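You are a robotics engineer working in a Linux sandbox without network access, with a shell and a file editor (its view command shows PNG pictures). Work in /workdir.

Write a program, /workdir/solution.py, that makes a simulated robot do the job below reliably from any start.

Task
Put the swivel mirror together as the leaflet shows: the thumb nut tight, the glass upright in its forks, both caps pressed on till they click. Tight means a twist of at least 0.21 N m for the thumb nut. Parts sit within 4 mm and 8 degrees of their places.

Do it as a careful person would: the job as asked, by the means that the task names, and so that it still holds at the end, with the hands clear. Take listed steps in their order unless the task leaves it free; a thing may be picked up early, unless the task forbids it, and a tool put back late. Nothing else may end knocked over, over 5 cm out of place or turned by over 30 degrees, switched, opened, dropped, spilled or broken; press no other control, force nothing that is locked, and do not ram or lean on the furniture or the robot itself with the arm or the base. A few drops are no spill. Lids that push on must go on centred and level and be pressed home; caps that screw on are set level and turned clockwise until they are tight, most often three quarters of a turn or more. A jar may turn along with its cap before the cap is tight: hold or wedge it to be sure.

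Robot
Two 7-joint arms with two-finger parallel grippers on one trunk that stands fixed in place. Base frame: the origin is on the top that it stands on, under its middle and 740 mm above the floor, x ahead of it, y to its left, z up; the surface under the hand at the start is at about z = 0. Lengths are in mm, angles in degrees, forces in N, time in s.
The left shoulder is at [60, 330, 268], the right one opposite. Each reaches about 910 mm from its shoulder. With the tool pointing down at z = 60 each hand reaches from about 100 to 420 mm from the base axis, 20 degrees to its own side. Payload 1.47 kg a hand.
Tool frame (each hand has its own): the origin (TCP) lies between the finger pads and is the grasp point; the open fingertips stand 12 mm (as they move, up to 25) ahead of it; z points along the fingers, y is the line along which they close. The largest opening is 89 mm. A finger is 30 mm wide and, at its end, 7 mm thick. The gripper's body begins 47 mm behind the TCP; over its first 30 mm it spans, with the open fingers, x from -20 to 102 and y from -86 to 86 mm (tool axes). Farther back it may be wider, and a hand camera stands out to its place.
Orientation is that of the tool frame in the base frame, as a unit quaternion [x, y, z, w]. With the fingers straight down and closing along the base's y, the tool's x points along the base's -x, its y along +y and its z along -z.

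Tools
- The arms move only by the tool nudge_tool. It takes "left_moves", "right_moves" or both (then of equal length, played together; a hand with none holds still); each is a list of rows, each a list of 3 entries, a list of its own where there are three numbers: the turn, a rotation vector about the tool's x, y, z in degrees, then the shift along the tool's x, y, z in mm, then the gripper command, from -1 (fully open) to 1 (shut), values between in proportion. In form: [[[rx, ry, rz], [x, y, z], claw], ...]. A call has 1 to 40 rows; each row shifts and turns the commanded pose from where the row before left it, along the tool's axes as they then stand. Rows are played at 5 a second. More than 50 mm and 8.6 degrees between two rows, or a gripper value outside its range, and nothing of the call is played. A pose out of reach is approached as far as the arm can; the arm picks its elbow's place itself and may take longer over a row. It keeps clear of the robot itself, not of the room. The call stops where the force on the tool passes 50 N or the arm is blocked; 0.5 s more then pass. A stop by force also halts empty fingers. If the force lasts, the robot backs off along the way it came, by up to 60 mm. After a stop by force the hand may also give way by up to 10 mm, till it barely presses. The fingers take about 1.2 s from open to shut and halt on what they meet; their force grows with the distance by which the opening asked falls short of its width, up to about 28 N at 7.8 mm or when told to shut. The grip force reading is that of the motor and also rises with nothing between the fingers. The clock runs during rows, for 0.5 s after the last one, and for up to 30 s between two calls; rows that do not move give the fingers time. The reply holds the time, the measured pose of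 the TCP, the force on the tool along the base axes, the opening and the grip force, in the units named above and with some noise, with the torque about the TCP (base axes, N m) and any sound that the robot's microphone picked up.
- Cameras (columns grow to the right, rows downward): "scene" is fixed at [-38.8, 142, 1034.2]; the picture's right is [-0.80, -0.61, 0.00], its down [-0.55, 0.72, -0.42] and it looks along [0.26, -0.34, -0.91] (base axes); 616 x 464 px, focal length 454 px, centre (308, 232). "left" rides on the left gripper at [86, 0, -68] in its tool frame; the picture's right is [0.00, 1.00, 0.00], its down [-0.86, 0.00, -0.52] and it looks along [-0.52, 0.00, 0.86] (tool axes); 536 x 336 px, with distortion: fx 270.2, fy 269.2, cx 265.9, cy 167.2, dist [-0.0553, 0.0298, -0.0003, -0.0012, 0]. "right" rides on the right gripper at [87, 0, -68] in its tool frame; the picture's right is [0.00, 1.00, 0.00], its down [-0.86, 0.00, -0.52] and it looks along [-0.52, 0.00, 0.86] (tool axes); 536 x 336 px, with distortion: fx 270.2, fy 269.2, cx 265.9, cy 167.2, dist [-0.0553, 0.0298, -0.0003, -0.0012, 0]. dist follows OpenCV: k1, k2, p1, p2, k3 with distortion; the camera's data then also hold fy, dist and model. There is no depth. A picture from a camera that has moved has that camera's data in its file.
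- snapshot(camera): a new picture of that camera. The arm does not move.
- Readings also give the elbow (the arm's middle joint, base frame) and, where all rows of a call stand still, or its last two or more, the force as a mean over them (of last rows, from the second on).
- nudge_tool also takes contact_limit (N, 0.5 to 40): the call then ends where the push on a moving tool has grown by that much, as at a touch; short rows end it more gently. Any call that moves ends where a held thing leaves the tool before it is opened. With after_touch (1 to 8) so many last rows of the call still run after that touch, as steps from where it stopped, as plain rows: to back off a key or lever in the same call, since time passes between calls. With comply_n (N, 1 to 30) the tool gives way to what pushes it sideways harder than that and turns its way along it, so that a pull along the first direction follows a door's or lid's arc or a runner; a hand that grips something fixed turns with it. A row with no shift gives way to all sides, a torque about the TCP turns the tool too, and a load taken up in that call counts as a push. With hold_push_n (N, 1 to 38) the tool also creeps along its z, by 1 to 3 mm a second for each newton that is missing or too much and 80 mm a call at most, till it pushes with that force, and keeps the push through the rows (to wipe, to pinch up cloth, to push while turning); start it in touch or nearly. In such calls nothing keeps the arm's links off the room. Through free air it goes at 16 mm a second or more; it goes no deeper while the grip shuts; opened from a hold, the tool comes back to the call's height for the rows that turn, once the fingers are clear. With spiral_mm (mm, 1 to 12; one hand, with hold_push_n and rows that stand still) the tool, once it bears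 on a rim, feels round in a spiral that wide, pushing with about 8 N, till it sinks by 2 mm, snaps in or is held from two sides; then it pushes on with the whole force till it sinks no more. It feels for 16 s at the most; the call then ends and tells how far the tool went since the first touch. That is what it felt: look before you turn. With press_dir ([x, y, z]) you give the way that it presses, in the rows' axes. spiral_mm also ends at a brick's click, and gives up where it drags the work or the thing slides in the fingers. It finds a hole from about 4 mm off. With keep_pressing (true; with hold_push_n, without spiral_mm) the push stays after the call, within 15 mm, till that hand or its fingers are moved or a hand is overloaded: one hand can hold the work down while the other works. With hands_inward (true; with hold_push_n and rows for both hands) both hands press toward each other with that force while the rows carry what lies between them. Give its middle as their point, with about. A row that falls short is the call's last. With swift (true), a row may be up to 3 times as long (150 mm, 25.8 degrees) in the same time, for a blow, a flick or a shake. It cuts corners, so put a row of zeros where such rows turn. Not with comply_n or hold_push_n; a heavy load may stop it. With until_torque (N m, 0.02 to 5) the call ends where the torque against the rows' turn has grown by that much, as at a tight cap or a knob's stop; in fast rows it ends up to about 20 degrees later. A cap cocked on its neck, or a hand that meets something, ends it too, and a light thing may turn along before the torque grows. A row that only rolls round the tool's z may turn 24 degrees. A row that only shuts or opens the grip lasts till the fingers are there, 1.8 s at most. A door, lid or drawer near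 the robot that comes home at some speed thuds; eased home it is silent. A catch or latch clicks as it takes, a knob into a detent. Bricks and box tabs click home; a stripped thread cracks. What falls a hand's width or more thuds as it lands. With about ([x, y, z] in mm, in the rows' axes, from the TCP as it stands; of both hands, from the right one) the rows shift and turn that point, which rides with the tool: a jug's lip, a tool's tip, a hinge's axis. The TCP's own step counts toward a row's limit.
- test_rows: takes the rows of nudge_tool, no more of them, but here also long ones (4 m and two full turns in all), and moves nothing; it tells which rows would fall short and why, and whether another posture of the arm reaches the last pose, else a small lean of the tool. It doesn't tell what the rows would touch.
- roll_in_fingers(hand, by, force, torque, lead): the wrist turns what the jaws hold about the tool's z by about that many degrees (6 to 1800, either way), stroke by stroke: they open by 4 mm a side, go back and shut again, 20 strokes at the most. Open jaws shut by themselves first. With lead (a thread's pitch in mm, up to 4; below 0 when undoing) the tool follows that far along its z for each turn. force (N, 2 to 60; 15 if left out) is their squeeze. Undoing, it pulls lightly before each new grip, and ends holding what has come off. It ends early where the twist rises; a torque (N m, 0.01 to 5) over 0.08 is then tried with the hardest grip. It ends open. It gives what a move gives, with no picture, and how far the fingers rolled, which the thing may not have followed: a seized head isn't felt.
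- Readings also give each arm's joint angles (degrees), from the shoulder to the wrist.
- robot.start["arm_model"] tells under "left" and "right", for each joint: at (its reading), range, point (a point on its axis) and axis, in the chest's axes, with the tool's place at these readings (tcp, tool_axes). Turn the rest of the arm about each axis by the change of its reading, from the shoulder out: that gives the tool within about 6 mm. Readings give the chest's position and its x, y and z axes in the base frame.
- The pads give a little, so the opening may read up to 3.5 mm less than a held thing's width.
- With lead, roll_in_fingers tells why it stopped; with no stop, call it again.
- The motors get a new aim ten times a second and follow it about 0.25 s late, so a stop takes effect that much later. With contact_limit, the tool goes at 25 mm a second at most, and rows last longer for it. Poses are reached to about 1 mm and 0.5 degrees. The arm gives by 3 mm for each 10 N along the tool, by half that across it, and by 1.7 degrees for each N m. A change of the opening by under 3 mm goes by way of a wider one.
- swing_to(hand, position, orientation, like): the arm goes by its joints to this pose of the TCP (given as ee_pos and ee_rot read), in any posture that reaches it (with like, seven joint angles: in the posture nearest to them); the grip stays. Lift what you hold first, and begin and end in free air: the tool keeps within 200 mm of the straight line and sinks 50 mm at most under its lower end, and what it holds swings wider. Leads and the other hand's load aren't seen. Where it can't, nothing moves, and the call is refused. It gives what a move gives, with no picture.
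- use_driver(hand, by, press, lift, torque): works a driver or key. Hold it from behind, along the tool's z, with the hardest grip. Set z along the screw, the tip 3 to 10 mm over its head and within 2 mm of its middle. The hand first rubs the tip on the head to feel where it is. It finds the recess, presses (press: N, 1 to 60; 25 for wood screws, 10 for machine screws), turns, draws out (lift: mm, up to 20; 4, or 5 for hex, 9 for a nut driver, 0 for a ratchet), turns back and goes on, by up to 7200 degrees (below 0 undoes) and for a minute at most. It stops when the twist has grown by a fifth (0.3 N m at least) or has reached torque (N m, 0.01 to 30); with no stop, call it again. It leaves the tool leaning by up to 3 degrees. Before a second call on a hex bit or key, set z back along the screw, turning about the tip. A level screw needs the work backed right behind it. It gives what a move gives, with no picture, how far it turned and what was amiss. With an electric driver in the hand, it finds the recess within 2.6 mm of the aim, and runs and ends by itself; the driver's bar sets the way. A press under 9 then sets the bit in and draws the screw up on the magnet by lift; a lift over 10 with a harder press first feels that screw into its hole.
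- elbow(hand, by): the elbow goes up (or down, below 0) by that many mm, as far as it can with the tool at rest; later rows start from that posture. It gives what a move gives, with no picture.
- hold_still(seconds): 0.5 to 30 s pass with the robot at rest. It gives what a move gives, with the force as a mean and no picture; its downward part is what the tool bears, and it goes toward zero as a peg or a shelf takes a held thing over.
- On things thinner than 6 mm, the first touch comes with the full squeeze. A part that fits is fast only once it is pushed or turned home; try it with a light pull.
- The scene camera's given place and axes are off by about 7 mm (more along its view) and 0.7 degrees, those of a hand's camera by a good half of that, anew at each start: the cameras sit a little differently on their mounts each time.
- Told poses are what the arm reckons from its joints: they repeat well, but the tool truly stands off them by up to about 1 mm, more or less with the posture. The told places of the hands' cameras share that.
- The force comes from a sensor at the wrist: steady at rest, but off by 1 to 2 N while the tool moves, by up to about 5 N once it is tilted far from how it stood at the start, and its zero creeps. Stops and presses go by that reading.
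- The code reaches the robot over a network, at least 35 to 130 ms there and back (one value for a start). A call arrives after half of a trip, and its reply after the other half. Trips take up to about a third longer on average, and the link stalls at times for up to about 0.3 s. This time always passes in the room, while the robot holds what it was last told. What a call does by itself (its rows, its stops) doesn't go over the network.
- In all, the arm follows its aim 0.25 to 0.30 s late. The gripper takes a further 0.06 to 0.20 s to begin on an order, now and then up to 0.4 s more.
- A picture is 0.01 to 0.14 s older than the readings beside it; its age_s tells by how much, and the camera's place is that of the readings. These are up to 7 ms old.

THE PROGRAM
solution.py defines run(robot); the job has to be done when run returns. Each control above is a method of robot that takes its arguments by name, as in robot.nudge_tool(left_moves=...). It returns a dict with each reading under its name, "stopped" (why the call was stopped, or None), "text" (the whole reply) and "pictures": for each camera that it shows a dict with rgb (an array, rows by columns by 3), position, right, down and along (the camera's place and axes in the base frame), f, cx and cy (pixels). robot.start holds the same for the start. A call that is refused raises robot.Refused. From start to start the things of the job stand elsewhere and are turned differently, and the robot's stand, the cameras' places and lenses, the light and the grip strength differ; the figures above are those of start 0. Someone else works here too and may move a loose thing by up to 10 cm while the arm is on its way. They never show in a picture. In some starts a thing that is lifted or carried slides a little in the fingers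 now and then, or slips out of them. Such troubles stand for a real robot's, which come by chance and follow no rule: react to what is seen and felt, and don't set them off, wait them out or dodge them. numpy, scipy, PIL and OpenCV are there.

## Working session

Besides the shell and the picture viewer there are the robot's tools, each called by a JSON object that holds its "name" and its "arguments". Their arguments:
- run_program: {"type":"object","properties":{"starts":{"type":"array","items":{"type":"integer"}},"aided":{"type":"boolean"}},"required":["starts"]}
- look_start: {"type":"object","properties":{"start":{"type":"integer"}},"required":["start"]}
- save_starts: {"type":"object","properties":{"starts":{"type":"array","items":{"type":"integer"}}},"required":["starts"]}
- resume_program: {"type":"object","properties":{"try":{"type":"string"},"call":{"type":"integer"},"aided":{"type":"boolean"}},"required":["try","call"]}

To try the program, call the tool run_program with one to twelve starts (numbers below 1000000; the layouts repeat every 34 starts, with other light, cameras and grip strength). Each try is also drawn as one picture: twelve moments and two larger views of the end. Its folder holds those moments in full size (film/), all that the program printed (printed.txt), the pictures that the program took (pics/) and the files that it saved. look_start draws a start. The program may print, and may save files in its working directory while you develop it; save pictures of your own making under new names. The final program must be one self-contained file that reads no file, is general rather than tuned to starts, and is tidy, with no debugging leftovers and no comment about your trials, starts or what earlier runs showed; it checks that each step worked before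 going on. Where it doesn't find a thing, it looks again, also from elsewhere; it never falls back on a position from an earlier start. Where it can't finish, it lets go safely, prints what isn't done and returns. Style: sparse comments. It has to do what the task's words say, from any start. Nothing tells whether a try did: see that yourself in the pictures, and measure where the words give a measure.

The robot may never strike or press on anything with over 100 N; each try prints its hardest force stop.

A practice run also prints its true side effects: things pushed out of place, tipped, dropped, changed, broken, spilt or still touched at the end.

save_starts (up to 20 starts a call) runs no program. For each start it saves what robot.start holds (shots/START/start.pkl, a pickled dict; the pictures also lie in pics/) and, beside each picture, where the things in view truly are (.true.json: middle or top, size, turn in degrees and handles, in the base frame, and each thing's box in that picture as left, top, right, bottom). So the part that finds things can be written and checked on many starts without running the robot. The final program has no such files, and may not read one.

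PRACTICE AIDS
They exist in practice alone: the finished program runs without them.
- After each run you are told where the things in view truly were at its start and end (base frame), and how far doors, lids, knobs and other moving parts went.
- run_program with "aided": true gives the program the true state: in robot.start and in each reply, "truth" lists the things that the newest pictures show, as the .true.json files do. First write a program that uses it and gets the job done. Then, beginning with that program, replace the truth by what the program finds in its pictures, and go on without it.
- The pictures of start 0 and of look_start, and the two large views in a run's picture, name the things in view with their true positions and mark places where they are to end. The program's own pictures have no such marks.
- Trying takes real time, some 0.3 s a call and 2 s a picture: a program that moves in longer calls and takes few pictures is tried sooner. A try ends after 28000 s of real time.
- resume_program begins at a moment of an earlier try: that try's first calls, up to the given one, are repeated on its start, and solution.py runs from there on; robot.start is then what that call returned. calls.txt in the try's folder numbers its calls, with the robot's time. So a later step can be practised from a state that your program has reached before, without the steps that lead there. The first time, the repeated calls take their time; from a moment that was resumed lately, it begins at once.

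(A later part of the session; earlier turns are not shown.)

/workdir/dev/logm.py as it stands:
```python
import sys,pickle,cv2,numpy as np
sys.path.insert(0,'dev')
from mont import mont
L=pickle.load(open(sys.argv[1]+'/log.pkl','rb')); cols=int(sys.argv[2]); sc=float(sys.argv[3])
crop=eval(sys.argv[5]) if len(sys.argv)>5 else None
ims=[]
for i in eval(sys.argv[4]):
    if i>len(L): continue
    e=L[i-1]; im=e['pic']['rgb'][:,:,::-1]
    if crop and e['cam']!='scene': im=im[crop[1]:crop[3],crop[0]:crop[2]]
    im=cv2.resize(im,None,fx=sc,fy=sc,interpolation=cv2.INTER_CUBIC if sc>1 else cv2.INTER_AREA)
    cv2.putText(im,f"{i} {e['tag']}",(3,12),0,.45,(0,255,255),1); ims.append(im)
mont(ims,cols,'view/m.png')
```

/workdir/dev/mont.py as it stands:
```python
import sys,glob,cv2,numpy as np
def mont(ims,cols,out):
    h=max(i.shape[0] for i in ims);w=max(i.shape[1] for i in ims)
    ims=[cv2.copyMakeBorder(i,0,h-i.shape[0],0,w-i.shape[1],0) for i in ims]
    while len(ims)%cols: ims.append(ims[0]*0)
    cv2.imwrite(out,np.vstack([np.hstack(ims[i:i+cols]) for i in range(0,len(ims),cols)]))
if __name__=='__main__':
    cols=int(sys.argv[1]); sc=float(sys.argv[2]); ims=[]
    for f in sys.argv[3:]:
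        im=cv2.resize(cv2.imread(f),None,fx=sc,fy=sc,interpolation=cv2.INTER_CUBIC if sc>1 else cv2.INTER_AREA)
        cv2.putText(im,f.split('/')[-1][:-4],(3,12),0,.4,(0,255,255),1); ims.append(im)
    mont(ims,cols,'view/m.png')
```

View /workdir/view/m.png

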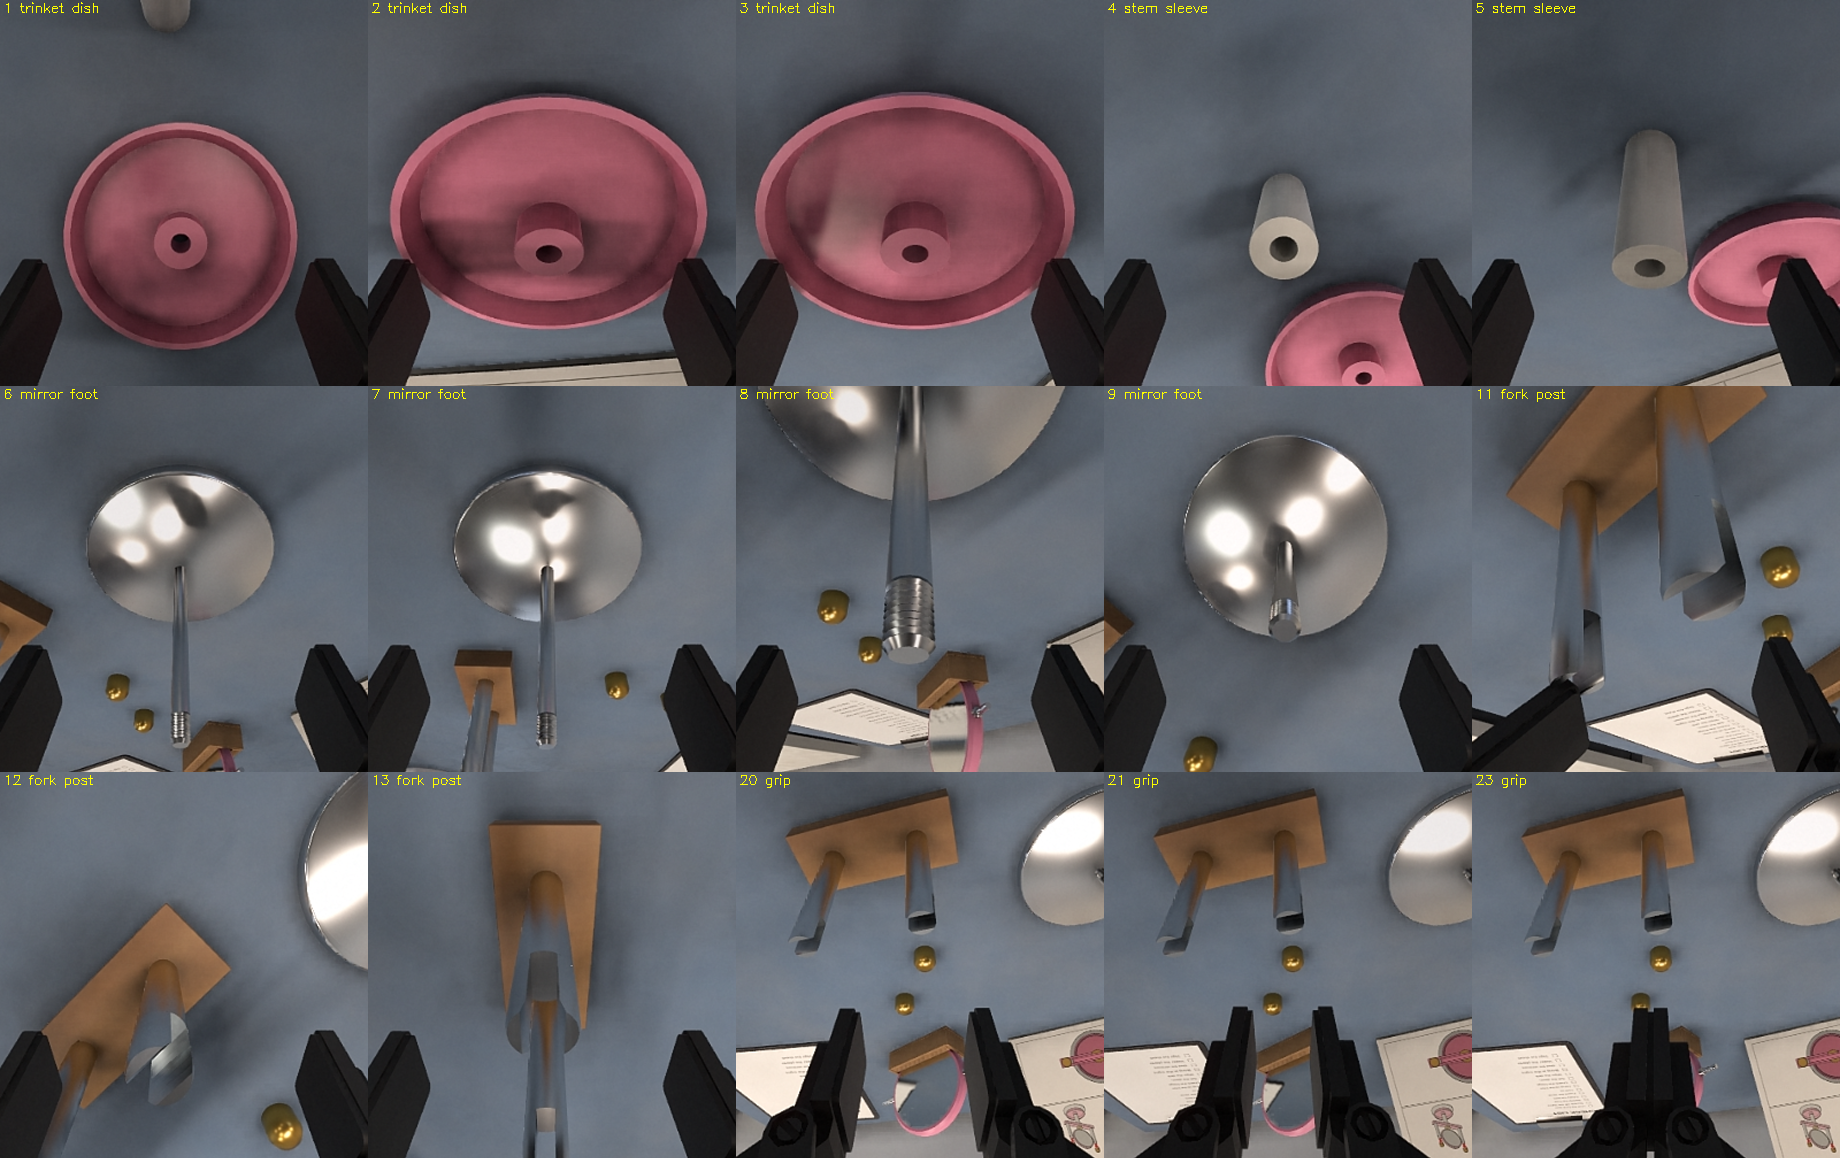

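```bash
cd /workdir; mkdir -p src; cat > src/a_geom.py <<'E'
"""Assembles the swivel mirror: dish, sleeve, cross bar, thumb nut, posts, glass, caps."""
import math
from dataclasses import dataclass

import cv2
import numpy as np
from scipy.spatial.transform import Rotation

HANDS = ("left", "right")
X, Y, Z = np.eye(3)


class Trouble(Exception):
    """A step did not work; it may be tried again."""


class Slipped(Trouble):
    """The part is no longer between the fingers."""


# ---------------------------------------------------------------- geometry

def norm(v):
    return np.linalg.norm(v, axis=-1)


def unit(v):
    return v / np.maximum(norm(v), 1e-9)[..., None]


def turn(vector):
    return Rotation.from_rotvec(vector, degrees=True).as_matrix()


def turn_of(matrix):
    return Rotation.from_matrix(matrix).as_rotvec(degrees=True)


def frame(place=(0, 0, 0), axes=np.eye(3)):
    pose = np.eye(4)
    pose[:3, :3], pose[:3, 3] = axes, place
    return pose


def spin(vector):
    return frame(axes=turn(vector))


def inv(pose):
    return np.linalg.inv(pose)


def carry(pose, points):
    return np.asarray(points, float) @ pose[:3, :3].T + pose[:3, 3]


def raised(pose, by):
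    return frame(Z * by) @ pose


def heading(v):
    return math.degrees(math.atan2(v[1], v[0]))


def lean(v):
    """Angle between a unit vector and the vertical."""
    return math.degrees(math.acos(np.clip(v[2], -1, 1)))


def wrap(angle, period=360.0):
    return (angle + period / 2) % period - period / 2


class Solid:
    """A box, or a cylinder about its own z."""

    def __init__(self, pose, half, is_round):
        self.pose, self.half, self.is_round = pose, np.array(half, float), is_round

    def at(self, pose):
        return Solid(pose @ self.pose, self.half, self.is_round)

    def distance(self, points):
        p = np.abs((points - self.pose[:3, 3]) @ self.pose[:3, :3])
        if self.is_round:
            gaps = [np.hypot(p[..., 0], p[..., 1]) - self.half[0], p[..., 2] - self.half[2]]
        else:
            gaps = [p[..., i] - self.half[i] for i in range(3)]
        return np.sqrt(sum(np.maximum(g, 0) ** 2 for g in gaps)) + np.minimum(np.maximum.reduce(gaps), 0)


def box(length, width, z0, z1, x=0.0, y=0.0):
    return Solid(frame((x, y, (z0 + z1) / 2)), (length / 2, width / 2, (z1 - z0) / 2), False)


def drum(radius, z0, z1, x=0.0, y=0.0):
    return Solid(frame((x, y, (z0 + z1) / 2)), (radius, radius, (z1 - z0) / 2), True)


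def clearance(centres, radii, solids):
    """Least gap between the balls (..., n, 3) and the solids."""
    gap = np.full(centres.shape[:-2], 999.0)
    for solid in solids:
        gap = np.minimum(gap, (solid.distance(centres) - radii).min(-1))
    return gap


def ball_gap(centres, radii, others, other_radii):
    square = ((centres ** 2).sum(-1)[..., :, None] + (others ** 2).sum(-1)[..., None, :]
              - 2 * centres @ np.swapaxes(others, -1, -2))
    return (np.sqrt(np.maximum(square, 0)) - radii[:, None] - other_radii).min((-1, -2))


E
cat > src/b_arm.py <<'E'
# ---------------------------------------------------------------- the robot's shape

FULL_OPENING = 89.0
MAST = [drum(50, 0, 110), box(160, 56, 85, 130, x=-10),
        drum(24, 0, 900).at(frame((0, 0, 110), turn(Y * -17)))]


def tip_reach(opening):
    """How far the fingertips stand ahead of the TCP."""
    return float(np.interp(opening, (0, 20, 40, 60, 75, 89), (24.5, 25.0, 24.0, 21.0, 17.3, 12.0)))


def hand_balls(opening):
    """The gripper with its camera as balls (x, y, z, radius) in the tool frame."""
    tip, pad = tip_reach(opening), opening / 2
    balls = []
    for side in (-1, 1):
        for x in (-11.5, 0, 11.5):
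            balls += [(x, side * (pad + 3.5), tip - back, 3.8) for back in (3.3, 12, 22)]
        for x in (-8, 8):
            balls += [(x, side * (pad + 8), tip - back, 8) for back in (24, 38, 52)]
        balls += [(0, side * (pad + 24), tip - 68, 20), (0, side * (pad / 2 + 38), -75, 24),
                  (0, side * 15, -68, 21), (0, side * 22, -108, 37)]
    balls += [(0, 0, -145, 44), (94, 0, -80, 23), (72, 0, -106, 9), (55, 0, -120, 9), (-48, 0, -103, 30)]
    return np.array(balls, float)


class Chain:
    """Kinematics of one arm; postures are in degrees and come in batches."""

    def __init__(self, model, chest):
        self.zero = np.array(model["at"], float)
        self.low, self.high = np.array(model["range"], float).T
        self.points = carry(chest, model["point"])
        self.axes = unit(np.array(model["axis"], float) @ chest[:3, :3].T)
        axes = Rotation.from_matrix(np.array(model["tool_axes"], float).T).as_matrix()
        self.tool = chest @ frame(model["tcp"], axes)
        self.shoulder = self.points[0]
        self.sense = np.sign(self.axes[0, 2])
        self.cross = np.cross(np.eye(3), self.axes[:, None, :])

    def forward(self, postures):
        angles = np.radians(np.atleast_2d(postures) - self.zero)
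        sin, cos = np.sin(angles)[..., None, None], np.cos(angles)[..., None, None]
        steps = np.eye(3) + sin * self.cross + (1 - cos) * (self.cross @ self.cross)
        rot, shift = np.tile(np.eye(3), (len(angles), 1, 1)), np.zeros((len(angles), 3))
        points, axes = [], []
        for i in range(7):
            points.append(rot @ self.points[i] + shift)
            axes.append(rot @ self.axes[i])
            rot = rot @ steps[:, i]
            shift = points[-1] - rot @ self.points[i]
        tools = np.tile(np.eye(4), (len(angles), 1, 1))
        tools[:, :3, :3], tools[:, :3, 3] = rot, shift
        return tools @ self.tool, np.stack(points, 1), np.stack(axes, 1)

    def solve(self, goals, seeds, rounds=25, margin=3.0):
        """Postures near the seeds that reach the goals, and which of them do."""
        q = np.array(np.atleast_2d(seeds), float)
        goals = np.broadcast_to(goals, (len(q), 4, 4))
        todo = np.arange(len(q))
        for _ in range(rounds):
            tools, points, axes = self.forward(q[todo])
            twist = Rotation.from_matrix(goals[todo, :3, :3] @ tools[:, :3, :3].transpose(0, 2, 1)).as_rotvec()
            error = np.hstack([(goals[todo, :3, 3] - tools[:, :3, 3]) / 300, twist])
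            jac = np.concatenate([np.cross(axes, tools[:, None, :3, 3] - points) / 300, axes], 2)
            short = norm(error) > 4e-4
            todo, jac, error = todo[short], jac[short], error[short]
            if not len(todo):
                break
            damping = (1e-5 + 0.03 * norm(error) ** 2)[:, None, None] * np.eye(6)
            step = np.degrees(jac @ np.linalg.solve(jac.transpose(0, 2, 1) @ jac + damping, error[..., None]))[..., 0]
            q[todo] += step * np.minimum(1, 35 / np.abs(step).max(1, keepdims=True))
            q[:, :6] = np.clip(q[:, :6], self.low[:6] + margin, self.high[:6] - margin)
        q[:, 6] = wrap(q[:, 6])
        reached = (q[:, 6] > self.low[6] + margin) & (q[:, 6] < self.high[6] - margin)
        reached[todo] = False
        return q, reached

    def elbow_up(self, goals):
        """Seed postures with the arm in the upright plane through the wrist."""
        way = goals[:, :3, 3] - 247 * goals[:, :3, 2] - self.shoulder
        bend = np.clip(np.hypot(way[:, 0], way[:, 1]) / 700, 0.3, 1)
        q = np.zeros((len(goals), 7))
        q[:, 0] = self.sense * np.degrees(np.arctan2(way[:, 1], way[:, 0]))
        q[:, 1], q[:, 3] = 130 * bend - 75, 215 - 150 * bend
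        q[:, 5] = 180 - q[:, 1] - q[:, 3]
        tools, _, axes = self.forward(q)
        have, want = tools[:, :3, 1], goals[:, :3, 1]
        q[:, 6] = np.degrees(np.arctan2((np.cross(have, want) * axes[:, 6]).sum(1), (have * want).sum(1)))
        return q

    def link_balls(self, postures):
        """Tool poses, and the arm's links as balls from the shoulder out."""
        tools, p, a = self.forward(postures)
        shoulder, elbow, wrist, flange = p[:, 1], p[:, 3], p[:, 4], p[:, 6]
        upper, fore, ahead = unit(p[:, 2] - shoulder), self.sense * a[:, 4], tools[:, :3, 2]
        balls = [(shoulder, 56), (shoulder + 72 * a[:, 1], 52),
                 (shoulder + 72 * a[:, 1] + 60 * upper, 48), (shoulder + 55 * a[:, 1] + 115 * upper, 50),
                 (shoulder + 125 * upper, 52), (shoulder + 190 * upper, 50), (shoulder + 245 * upper, 50),
                 (elbow, 56), (elbow - 55 * a[:, 3], 50), (wrist - 300 * fore - 50 * a[:, 3], 50),
                 (wrist - 255 * fore, 50), (wrist - 200 * fore, 46), (wrist - 145 * fore, 46),
                 (wrist - 90 * fore + 35 * a[:, 5], 42), (wrist - 10 * fore + 50 * a[:, 5], 42),
                 (wrist, 50), (flange - 105 * ahead, 50), (flange - 50 * ahead, 44)]
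        return tools, np.stack([b[0] for b in balls], 1), np.array([b[1] for b in balls], float)

    def column(self):
        x, y, z = self.shoulder
        return [drum(64, 0, 12, x, y), drum(48, 0, z, x, y), box(50, 50, 15, 60, x - 65, y)]


E
cat > dev/ov.py <<'E'
import pickle,sys,json
sys.path.insert(0,'dev')
from mont import mont
exec(open('src/a_geom.py').read()+open('src/b_arm.py').read())
ims=[]
for s in [33,12,24,15]:
    d=pickle.load(open(f'shots/{s}/start.pkl','rb')); p=d['pictures']['scene']; k=1.5
    im=cv2.resize(p['rgb'][:,:,::-1],None,fx=k,fy=k)
    C=np.array([p['right'],p['down'],p['along']])
    def pr(P):
        v=(np.atleast_2d(P)-p['position'])@C.T; return (v[:,:2]/v[:,2:]*p['f']+[p['cx'],p['cy']])*k,v[:,2]
    sol=list(MAST)
    for h in HANDS:
        c=Chain(d['arm_model'][h],frame(d['chest position'])); T,B,r=c.link_balls(d[h+'_joint angles']); hb=hand_balls(89); sol+=c.column()
        B=np.vstack([B[0],carry(T[0],hb[:,:3])]); r=np.r_[r,hb[:,3]]
        uv,z=pr(B)
        for u,zz,rr in zip(uv,z,r):
            if zz>50: cv2.circle(im,tuple(int(x) for x in u),int(rr/zz*p['f']*k),(0,0,255) if h=='right' else (0,160,0),1)
    for so in sol:
        a=np.radians(np.arange(0,360,15)) if so.is_round else np.radians([45,135,225,315]); m=1 if so.is_round else 2**.5
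        for z in(-1,1): cv2.polylines(im,[pr(carry(so.pose,np.c_[m*np.cos(a),m*np.sin(a),a*0+z]*so.half))[0].astype(np.int32)],True,(0,255,255),1)
        cv2.polylines(im,[pr(carry(so.pose,np.array([[0,0,-1],[0,0,0]])*so.half))[0].astype(np.int32)],True,(0,255,255),1)
    ims.append(im)
mont(ims,2,'view/m.png')
d=pickle.load(open(f'shots/19/start.pkl','rb')); c=Chain(d['arm_model']['left'],frame(d['chest position']))
for e in pickle.load(open('runs/004_start19/log.pkl','rb'))[:14]:
    r=e['read']; T=c.forward(r['left_joint angles'])[0][0]
    print(np.round(T[:3,3]-r['left_ee_pos'],1),np.round(turn_of(T[:3,:3].T@Rotation.from_quat(r['left_ee_rot']).as_matrix()),2))
E
python3 dev/ov.py
```

```text
[0.5 0.3 0.6] [-0.03  0.08 -0.04]
[-0.4 -0.2  0. ] [-0.08 -0.1   0.1 ]
[ 0.2 -0.3  0.2] [-0.06 -0.04 -0.06]
[-0.1 -0.3  0.1] [-0.02  0.03 -0.  ]
[0.2 0.4 0.6] [ 0.1  -0.06 -0.01]
[-0.2  0.3 -0. ] [-0.03  0.    0.09]
[-0.6  0.  -0.1] [-0.09  0.06  0.  ]
[-0.2 -0.3  0.6] [ 0.1   0.07 -0.04]
[ 0.1 -0.   0.3] [-0.1  -0.01  0.07]
[0.2 0.3 0.4] [-0.04  0.04 -0.01]
[ 0.3 -0.1  0.3] [-0.03  0.11 -0.09]
[ 0.1 -0.3  0.7] [ 0.03  0.1  -0.06]
[-0.4  0.4 -0.2] [-0.05 -0.05 -0.02]
[ 0.1  0.2 -0. ] [-0.07 -0.01  0.07]
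```

View /workdir/view/m.png

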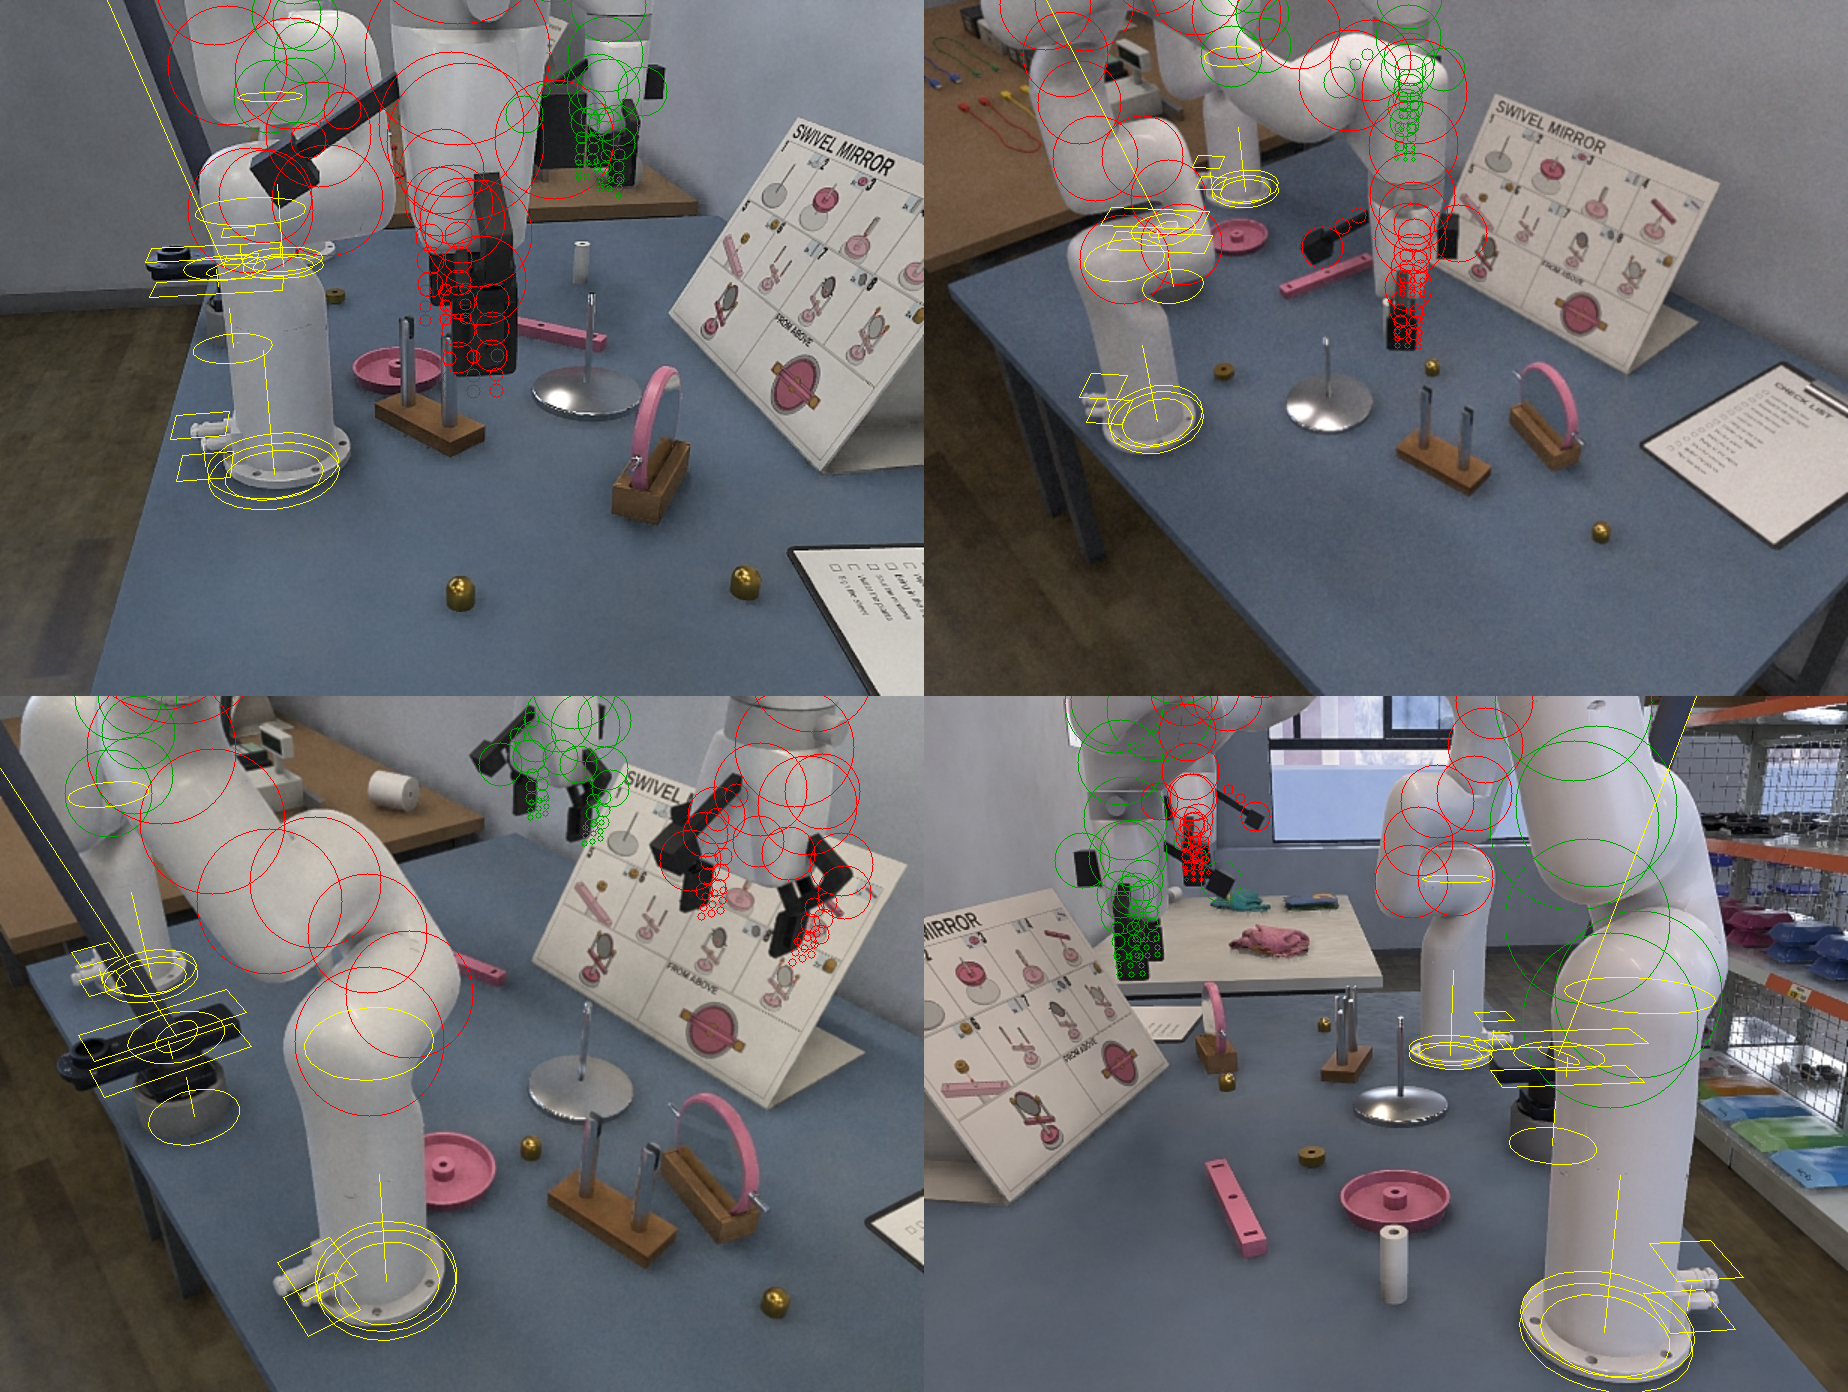

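```bash
cd /workdir; python3 - <<'E'
s=open('src/b_arm.py').read()
s=s.replace("""        tools, p, a = self.forward(postures)
        shoulder,""","""        tools, p, a = self.forward(postures)
        a = self.sense * a
        shoulder,""").replace("self.sense * a[:, 4], tools","a[:, 4], tools")
s=s.replace("""MAST = [drum(50, 0, 110), box(160, 56, 85, 130, x=-10),
        drum(24, 0, 900).at(frame((0, 0, 110), turn(Y * -17)))]""","""MAST = [drum(48, 0, 100), box(170, 54, 85, 118, x=-28),
        drum(22, 0, 900).at(frame((-8, 0, 110), turn(Y * -14)))]""")
open('src/b_arm.py','w').write(s)
E
cat > src/c_move.py <<'E'
# ---------------------------------------------------------------- moving

def aim(yaw, tilt=0.0):
    """Tool axes with the camera on the side of yaw and the fingers tipped that way by tilt."""
    return turn(Z * yaw) @ turn(Y * -tilt) @ np.diag([1.0, -1.0, -1.0])


class Arm:
    def __init__(self, rig, name):
        start = rig.robot.start
        self.rig, self.name = rig, name
        self.chain = Chain(start["arm_model"][name], frame(start["chest position"], np.array(start["chest axes"]).T))
        self.claw = -1.0
        self.load = None
        self.load_pose = None

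    def read(self, what):
        return np.array(self.rig.state[f"{self.name}_{what}"], float)

    @property
    def pose(self):
        return frame(self.read("ee_pos"), Rotation.from_quat(self.read("ee_rot")).as_matrix())

    @property
    def posture(self):
        return self.read("joint angles")

    @property
    def opening(self):
        return float(self.read("opening"))

    @property
    def other(self):
        return next(arm for arm in self.rig.arms if arm is not self)

    def tool_balls(self, opening=None, part=None, part_pose=None):
        if opening is None:
            opening, part, part_pose = self.opening, self.load, self.load_pose
        balls = hand_balls(opening)
        if part is None:
            return balls
        held = part.kind.balls
        return np.vstack([balls, np.c_[carry(part_pose, held[:, :3]), held[:, 3]]])

    def balls(self, postures, tool_balls):
        tools, centres, radii = self.chain.link_balls(postures)
        ends = tool_balls[:, :3] @ tools[:, :3, :3].transpose(0, 2, 1) + tools[:, None, :3, 3]
        return np.concatenate([centres, ends], 1), np.r_[radii, tool_balls[:, 3]]

    def room(self, postures, tool_balls, solids, mind_other=False):
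        """Least gap to the table, the solids and the robot itself, for each posture."""
        centres, radii = self.balls(postures, tool_balls)
        gaps = [(centres[..., 2] - radii).min(1) * 4 + 4,
                clearance(centres[:, 5:], radii[5:], solids),
                clearance(centres[:, 5:], radii[5:], MAST + self.other.chain.column()) - 6,
                clearance(centres[:, 9:], radii[9:], self.chain.column()) - 6,
                ball_gap(centres[:, 12:], radii[12:], centres[:, :6], radii[:6])]
        if mind_other:
            gaps.append(ball_gap(centres, radii, *self.other.balls(self.other.posture, self.other.tool_balls())) - 20)
        return np.minimum.reduce(gaps)

    def strain(self, postures):
        """A cost for postures near a limit, stretched or with the elbow swung out."""
        spare = np.minimum(postures - self.chain.low, self.chain.high - postures)
        return ((np.maximum(0, 1 - spare / [25, 20, 20, 10, 20, 20, 30]) ** 2).sum(1) * 4
                + np.maximum(0, 1 - (postures[:, 3] - 23) / 35) ** 2 * 6
                + (np.abs(postures[:, 2]) + np.abs(postures[:, 4])) / 150 + np.abs(postures[:, 6]) / 600)

    def rate(self, goals, lift, tool_balls, solids):
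        """For each goal: the cost of working at it and up to lift above it, and the posture up there."""
        goals = np.array(goals)
        costs, tops = np.full(len(goals), np.inf), np.zeros((len(goals), 7))
        ends = tool_balls[:, :3] @ goals[:, :3, :3].transpose(0, 2, 1) + goals[:, None, :3, 3]
        open_goals = ((clearance(ends, tool_balls[:, 3], solids + MAST) > 1)
                      & (norm(goals[:, :3, 3] - 247 * goals[:, :3, 2] - self.chain.shoulder) < 730))
        for swivel in (0, 40, -40, 85, -85):
            which = np.flatnonzero(open_goals & (costs > 3))
            if not len(which):
                break
            q = self.chain.elbow_up(goals[which]) + swivel * np.array([-0.8, 0, 1, 0, 0, 0, 0])
            cost = np.zeros(len(which))
            for height in np.linspace(0, lift, 3):
                new, reached = self.chain.solve(raised(goals[which], height), q)
                reached &= (np.abs(new - q).max(1) < 50) | (height == 0)
                which, q, cost = which[reached], new[reached], cost[reached]
                if not len(which):
                    break
                gap = self.room(q, tool_balls, solids)
                cost = np.maximum(cost, np.where(gap > 1, self.strain(q) + 30 / np.clip(gap, 1, 30), np.inf))
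            else:
                better = cost < costs[which]
                costs[which[better]], tops[which[better]] = cost[better], q[better]
        return costs, tops

    def play(self, rows, **options):
        moves = [[[float(a) for a in spin_by], [float(a) for a in shift], self.claw] for spin_by, shift in rows]
        return self.rig.call("nudge_tool", **{f"{self.name}_moves": moves}, **options)

    def line(self, goal, step=25.0, **options):
        """Moves the tool straight to the goal, step mm to a row."""
        pose = self.pose
        twist, way = turn_of(pose[:3, :3].T @ goal[:3, :3]), goal[:3, 3] - pose[:3, 3]
        count = int(np.clip(math.ceil(max(norm(way) / step, norm(twist) / 7)), 1, 40))
        rows = [(twist / count, way / count @ pose[:3, :3] @ turn(twist * i / count)) for i in range(count)]
        return self.play(rows, **options)

    def rise(self, by, step=25.0, **options):
        return self.line(raised(self.pose, by), step, **options)

    def stay(self, rows=1, **options):
        return self.play([(np.zeros(3), np.zeros(3))] * rows, **options)

    def open_to(self, opening):
        self.claw = float(np.clip(1 - 2 * opening / FULL_OPENING, -1, 1))
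        return self.stay()

    def route(self, goal, solids):
        """Postures that lead clear of everything from here to the goal posture."""
        ends, tool_balls = np.array([self.posture, goal]), self.tool_balls()
        tools = self.chain.forward(ends)[0]
        end_room = self.room(ends, tool_balls, solids, True)
        if end_room[1] < 0:
            return None

        def clear(stops):
            path = np.vstack([np.linspace(a, b, int(np.abs(b - a).max() / 1.5) + 2) for a, b in zip(stops, stops[1:])])
            away = norm(self.chain.forward(path)[0][:, None, :3, 3] - tools[:, :3, 3])
            wanted = np.minimum(18, (np.minimum(end_room - 1, end_room * 0.7) + away * 0.1).min(1))
            return (self.room(path, tool_balls, solids, True) > wanted).all()

        if clear(ends):
            return [goal]
        lifts = []
        for level in sorted({*tools[:, 2, 3], *(z for z in (150, 200, 260, 330, 420) if z > tools[:, 2, 3].min())}):
            highs, reached = self.chain.solve(np.array([raised(t, max(0, level - t[2, 3])) for t in tools]), ends)
            highs = [high if ok and clear([end, high]) else end for high, ok, end in zip(highs, reached, ends)]
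            if clear(highs):
                return [*highs, goal]
            lifts.append(highs)
        random = np.random.default_rng(0)
        for attempt in range(250):
            first, last = lifts[random.integers(len(lifts))][0], lifts[random.integers(len(lifts))][1]
            via = first + (last - first) * random.uniform(0, 1, 7)
            via += random.normal(0, 8 + attempt / 8, 7) * (1, 1, 0.5, 1, 0.5, 1, 1)
            via = np.clip(via, self.chain.low + 6, self.chain.high - 6)
            if clear([first, via]) and clear([via, last]):
                return [first, via, last, goal]
        return None

    def swing(self, goal):
        """Goes straight in the joints, in pieces that bulge little from a straight line."""
        start = self.posture
        if np.abs(goal - start).max() < 0.3:
            return
        first, middle, last = self.chain.forward(np.linspace(start, goal, 3))[0]
        bulge = middle[:3, 3] - (first[:3, 3] + last[:3, 3]) / 2
        if norm(bulge) > 90 or bulge[2] < -25:
            self.swing((start + goal) / 2)
            self.swing(goal)
            return
        reply = self.rig.call("swing_to", hand=self.name, position=last[:3, 3].tolist(), like=goal.tolist(),
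                              orientation=Rotation.from_matrix(last[:3, :3]).as_quat().tolist())
        if reply["stopped"] or norm(self.pose[:3, 3] - last[:3, 3]) > 12:
            raise Trouble(f"the {self.name} arm was held up on its way: {reply['stopped']}")


class Rig:
    """The robot's controls, with the newest readings."""

    def __init__(self, robot):
        self.robot, self.state = robot, robot.start
        self.arms = [Arm(self, name) for name in HANDS]

    def call(self, control, **arguments):
        try:
            self.state = getattr(self.robot, control)(**arguments)
        except self.robot.Refused as refusal:
            raise Trouble(f"{control} was refused: {refusal}") from None
        for arm in self.arms:
            if arm.load is not None and arm.opening < 2:
                raise Slipped(f"the {arm.load.name} slipped out of the {arm.name} hand")
        return self.state

    def settle(self, seconds=0.5):
        return self.call("hold_still", seconds=seconds)


E
cat > dev/proxy.py <<'E'

# ---- development logging
import pickle as _pk, time as _tm, traceback as _tb, builtins as _bi, sys as _sys
_LOG=[]; _OUT=open('trace.txt','w'); _T0=_tm.time()
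def note(*a):
    _OUT.write(' '.join(np.array2string(x,precision=2,suppress_small=True,max_line_width=200) if isinstance(x,np.ndarray) else f'{x:.2f}' if isinstance(x,float) else str(x) for x in a)+'\n'); _OUT.flush()
def print(*a):
    note('PRINT',*a); _bi.print(*a)
class _Proxy:
    def __init__(s,r): s._r=r; s.start=r.start; s.Refused=r.Refused; s._n=0; s._last=r.start; s._h='left'
    def __getattr__(s,name):
        def f(**kw):
            s._n+=1
            st=[x.name for x in _tb.extract_stack() if x.name not in('f','call','play','run','_run','<module>','settle','main')][-4:]
            try: o=getattr(s._r,name)(**kw)
            except s._r.Refused as e:
                note(f'#{s._n}',name,'REFUSED',e,kw if name=='swing_to' else ''); raise
            if name=='snapshot':
                c=kw['camera']; p=dict(o['pictures'][c]); p['png']=cv2.imencode('.png',p.pop('rgb'))[1]
                _LOG.append(dict(tag=f'#{s._n} '+'/'.join(st[-3:-1]),cam=c,pic=p,read={k:v for k,v in s._last.items() if k not in('pictures','text','truth')},truth=o.get('truth')))
                note(f'#{s._n}','SNAP',len(_LOG),c,'/'.join(st))
            elif name=='test_rows': note(f'#{s._n}','test',o['text'])
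            else:
                s._last=o; h=s._h=kw.get('hand') or ('left' if 'left_moves' in kw else 'right' if 'right_moves' in kw else s._h)
                ex=[l for l in o['text'].split('\n') if not l.startswith(('left_','right_','chest','time')) and 'joints allow' not in l]
                op={k:v for k,v in kw.items() if k not in('hand','left_moves','right_moves','position','orientation','like','seconds')}
                if name=='swing_to': op='dq %.0f q %s'%(np.abs(np.array(kw['like'])-o[h+'_joint angles']).max(),np.round(o[h+'_joint angles']).astype(int).tolist())
                elif 'press_dir' in op: op['press_dir']='..'
                if 'about' in op: op['about']='..'
                note(f'#{s._n}',o['time'],name[:5],h[0],'/'.join(st[-3:]),op or '',o[h+'_ee_pos'],'F',o[h+'_force'],'T',o[h+'_wrist_torque'],'op',o[h+'_opening'],o[h+'_finger_force'],('STOP '+o['stopped']) if o['stopped'] else '',*[l for l in ex if not o['stopped'] or o['stopped'] not in l])
            return o
        return f
_run=run
def run(robot):
    try: _run(_Proxy(robot))
    except Exception: note(_tb.format_exc()); _bi.print('CRASH',_tb.format_exc()[-600:])
    finally:
        _pk.dump(_LOG,open('log.pkl','wb')); _pk.dump(dict(robot.start),open('start.pkl','wb')); note('real',_tm.time()-_T0); _OUT.close()
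E
sed -i "s/e=L\[i-1\]; im=e\['pic'\]\['rgb'\]\[:,:,::-1\]/e=L[i-1]; im=cv2.imdecode(e['pic']['png'],1)[:,:,::-1]/" dev/logm.py
cat > dev/aid1.py <<'E'
class K:
    def __init__(s,solids,balls=()): s.solids=solids; s.balls=np.array(balls,float).reshape(-1,4)
KINDS={'mirror foot':K([drum(62,0,14),drum(4,0,124)]),'trinket dish':K([drum(54,0,18)],[(44*math.cos(a),44*math.sin(a),9,11) for a in np.arange(16)*.3927]),
'stem sleeve':K([drum(11,0,60)],[(0,0,z,12) for z in (10,25)]),'cross bar':K([box(176,22,0,16)],[(x,0,9,11) for x in range(-80,81,16)]),
'fork post':K([drum(8,0,115)],[(0,0,z,9) for z in range(7,70,10)]),'round mirror':K([box(166,8,56,64),drum(60,-7,7).at(frame((0,0,60),turn(X*90)))],[(52*math.cos(a),0,60+52*math.sin(a),9) for a in np.arange(24)*.2618]+[(x,0,60,5) for x in(-79,-68,68,79)]),
'thumb nut':K([drum(15,0,15)],[(0,0,12,15)]),'post cap':K([drum(11.5,0,22)],[(0,0,11,12)]),'mirror holder':K([box(108,44,0,30)]),'post holder':K([box(120,50,0,18)]),'clipboard':K([box(228,320,0,18)]),
'leaflet':K([box(420,100,0,325,y=50).at(frame((0,-96,0),turn(X*-35.5)))])}
class Thing:
    def __init__(s,t):
        s.name=t['name']; s.kind=KINDS[s.name]; s.t=t; s.pose=frame((*t['centre'][:2],t['foot_top_z'][0]),turn(Z*t['yaw']))
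def grip_pose(xy,low,yaw,tilt,width):
    ax=-9*np.clip(tilt/30,-1,1); t=math.radians(abs(tilt)); R=aim(yaw,tilt)
    z=low+6*math.cos(t)+(15-abs(ax))*math.sin(t)
    return frame(np.array([xy[0],xy[1],z])-R@[ax,0,tip_reach(width)-6],R)
class Job:
    def __init__(s,robot):
        s.rig=Rig(robot); s.things=[]; s.take(robot.start.get('truth',[]))
    def take(s,tr):
        for t in tr:
            if t['name'] not in KINDS: continue
            n=Thing(t); same=[o for o in s.things if o.name==n.name]
            if n.name in('fork post','post cap'):
                same.sort(key=lambda o:norm(o.pose[:2,3]-n.pose[:2,3]))
                if len(same)<2 and not(same and norm(same[0].pose[:2,3]-n.pose[:2,3])<20): same=[]
                elif norm(same[0].pose[:2,3]-n.pose[:2,3])>20: continue
            if same: same[0].pose=n.pose; same[0].t=t
            else: s.things.append(n)
    def snap(s,c,show=()):
        s.rig.settle(); o=s.rig.robot.snapshot(camera=c); s.take(o['truth'])
        for t in o['truth']:
            if t['name'] in show: note('   TRUE',{k:v for k,v in t.items() if k!='box'})
    def get(s,n): return [t for t in s.things if t.name==n]
    def solids(s,*skip): return [so.at(t.pose) for t in s.things if t not in skip for so in t.kind.solids]
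    def travel(s,a,q):
        r=a.route(q,s.solids(a.load))
        if r is None: raise Trouble('no route')
        for x in r: a.swing(x)
    def survey(s):
        for a in s.rig.arms: a.rise(345-a.pose[2,3],45)
        arms=sorted(s.rig.arms,key=lambda a:-abs(a.pose[1,3]))
        for a in arms:
            sg=1 if a.name=='left' else -1
            for k in (135,45,-45,-135):
                T=frame((340,sg*230,370),aim(-sg*20-sg*k))
                q,ok=a.chain.solve(T,a.chain.elbow_up(T[None])); a.swing(q[0]); s.snap(a.name)
        s.snap('scene')
    def fetch(s,a,th,goal,low,width,tilt,yaws,spins,lift,lift2,on=()):
        c=th.pose[:3,3]; y0=heading(th.pose[:3,0])
        G=[grip_pose(c,c[2]+low,y0+y,tilt,width) for y in yaws]
        cost,q=a.rate(G,lift,a.tool_balls(width+22),s.solids(th,*on)); best=None
        for i in np.argsort(cost)[:1 if len(spins)>2 else 24]:
            if not np.isfinite(cost[i]): break
            hold=inv(G[i])@th.pose
            P=[goal@spin(Z*k)@inv(hold) for k in spins]
            c2,q2=a.rate(P,lift2,a.tool_balls(width+12),s.solids(th,*s.built)); j=np.argmin(c2)
            if best is None or cost[i]+c2[j]<best[0]: best=(cost[i]+c2[j],G[i],q[i],P[j],q2[j],hold)
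        note('== fetch',th.name,best[0]); _,g,q,p,q2,hold=best
        a.open_to(width+22); s.travel(a,q); s.snap(a.name,[th.name])
        g=th.pose@inv(hold) if len(spins)<=2 else frame(th.pose[:3,3]-c)@g
        a.line(raised(g,12)); s.rig.settle(); a.line(g,contact_limit=5); s.snap(a.name,[th.name]); a.open_to(0); a.load,a.load_pose=th,hold
        a.rise(lift); s.snap(a.name,[th.name]); s.travel(a,q2); s.snap(a.name,[th.name,'mirror foot'])
        return p
    def drop(s,a,w,up):
        th=a.load; th.pose=a.pose@a.load_pose; a.load=None; s.built.append(th); s.snap(a.name,[th.name]); a.open_to(w+12); a.rise(up); s.snap(a.name,[t.name for t in s.built])
E
cat > dev/aid2.py <<'E'
def run(robot):
    j=Job(robot); j.survey(); rig=j.rig; L,a=rig.arms
    T=frame((250,520,370),aim(45)); L.swing(L.chain.solve(T,L.chain.elbow_up(T[None]))[0][0])
    foot=j.get('mirror foot')[0]; j.built=[foot]; A=list(range(0,360,15)); fx=foot.pose[:2,3]
    def onto(p,z0):
        a.line(raised(p,128-z0)); j.snap(a.name,[a.load.name]); o=a.line(raised(p,114-z0),2,contact_limit=4)
        if o['stopped']: a.stay(3,hold_push_n=6,spiral_mm=3,press_dir=(-a.pose[2,:3]).tolist())
        rig.settle(); a.line(raised(p,-12),contact_limit=6); rig.settle()
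        z=(a.pose@a.load_pose)[2,3]; note('bottom at',z); return z
    p=j.fetch(a,j.get('trinket dish')[0],frame((*fx,14)),6.5,22,30,A,A,60,125); z=onto(p,14); j.drop(a,22,125)
    p=j.fetch(a,j.get('stem sleeve')[0],frame((*fx,z+18)),32,22,0,A,A,60,110); z=onto(p,z+18); j.drop(a,22,80)
    p=j.fetch(a,j.get('cross bar')[0],frame((*fx,z+60),turn(Z*110)),2,22,0,[0,180],[0,180],60,55); z=onto(p,z+60); j.drop(a,22,70)
    p=j.fetch(a,j.get('thumb nut')[0],frame((*fx,z+16)),3,30,0,A,A,60,40); z0=z+16
    a.line(raised(p,128-z0)); j.snap(a.name,[a.load.name]); o=a.line(raised(p,110-z0),2,contact_limit=4); j.snap(a.name,[a.load.name])
    a.stay(3,hold_push_n=6,spiral_mm=2); j.snap(a.name,[a.load.name]); a.load=None
    for i in range(3):
        rig.call('roll_in_fingers',hand=a.name,by=360,lead=1.25,torque=0.3); j.snap(a.name,['thumb nut','cross bar','mirror foot'])
E
cat src/a_geom.py src/b_arm.py src/c_move.py dev/aid1.py dev/aid2.py dev/proxy.py > solution.py
```

```text
(no output)
```

{"name": "run_program", "arguments": {"starts": [23], "aided": true}}

```text
start 23: the program ran to its end; ended at 294 s after 154 calls; force stops 0; side effects: none; picture: runs/005_start23/film.png
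truly, at the start (base frame, mm): mirror foot middle [407.0, -80.0, 62.0], turned -173.0 degrees; trinket dish middle [181.0, 17.0, 9.0], turned -86.0 degrees; stem sleeve middle [153.0, -81.0, 30.0], turned 98.0 degrees; cross bar middle [387.0, -234.0, 8.0], turned -176.0 degrees; fork post middle [216.0, -214.0, 61.0], turned -119.0 degrees; fork post middle [185.0, -270.0, 61.0], turned -119.0 degrees; round mirror middle [399.0, -389.0, 64.0], turned -95.0 degrees; thumb nut middle [400.0, 196.0, 8.0], turned 155.0 degrees; post cap middle [506.0, -310.0, 11.0], turned 129.0 degrees; post cap middle [342.0, -599.0, 11.0], turned -24.0 degrees; mirror holder middle [399.0, -389.0, 15.0], turned -95.0 degrees; leaflet middle [669.0, -29.0, 133.0], turned -85.0 degrees; clipboard middle [630.0, -630.0, 9.0], turned -96.0 degrees; post holder middle [200.0, -242.0, 9.0], turned -119.0 degrees
truly, at the end (base frame, mm): mirror foot middle [409.0, -74.0, 62.0], turned 116.0 degrees; trinket dish middle [408.0, -74.0, 27.0], turned 52.0 degrees; stem sleeve middle [409.0, -75.0, 66.0], turned 4.0 degrees; cross bar middle [542.0, -101.0, 8.0], turned -72.0 degrees; fork post middle [216.0, -214.0, 61.0], turned -119.0 degrees; fork post middle [185.0, -270.0, 61.0], turned -119.0 degrees; round mirror middle [399.0, -389.0, 64.0], turned -95.0 degrees; thumb nut middle [409.0, -74.0, 124.0], turned -176.0 degrees; post cap middle [506.0, -310.0, 11.0], turned 129.0 degrees; post cap middle [342.0, -599.0, 11.0], turned -24.0 degrees; leaflet middle [669.0, -29.0, 133.0], turned -85.0 degrees; post holder middle [200.0, -242.0, 9.0], turned -119.0 degrees; mirror holder middle [399.0, -389.0, 15.0], turned -95.0 degrees
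```

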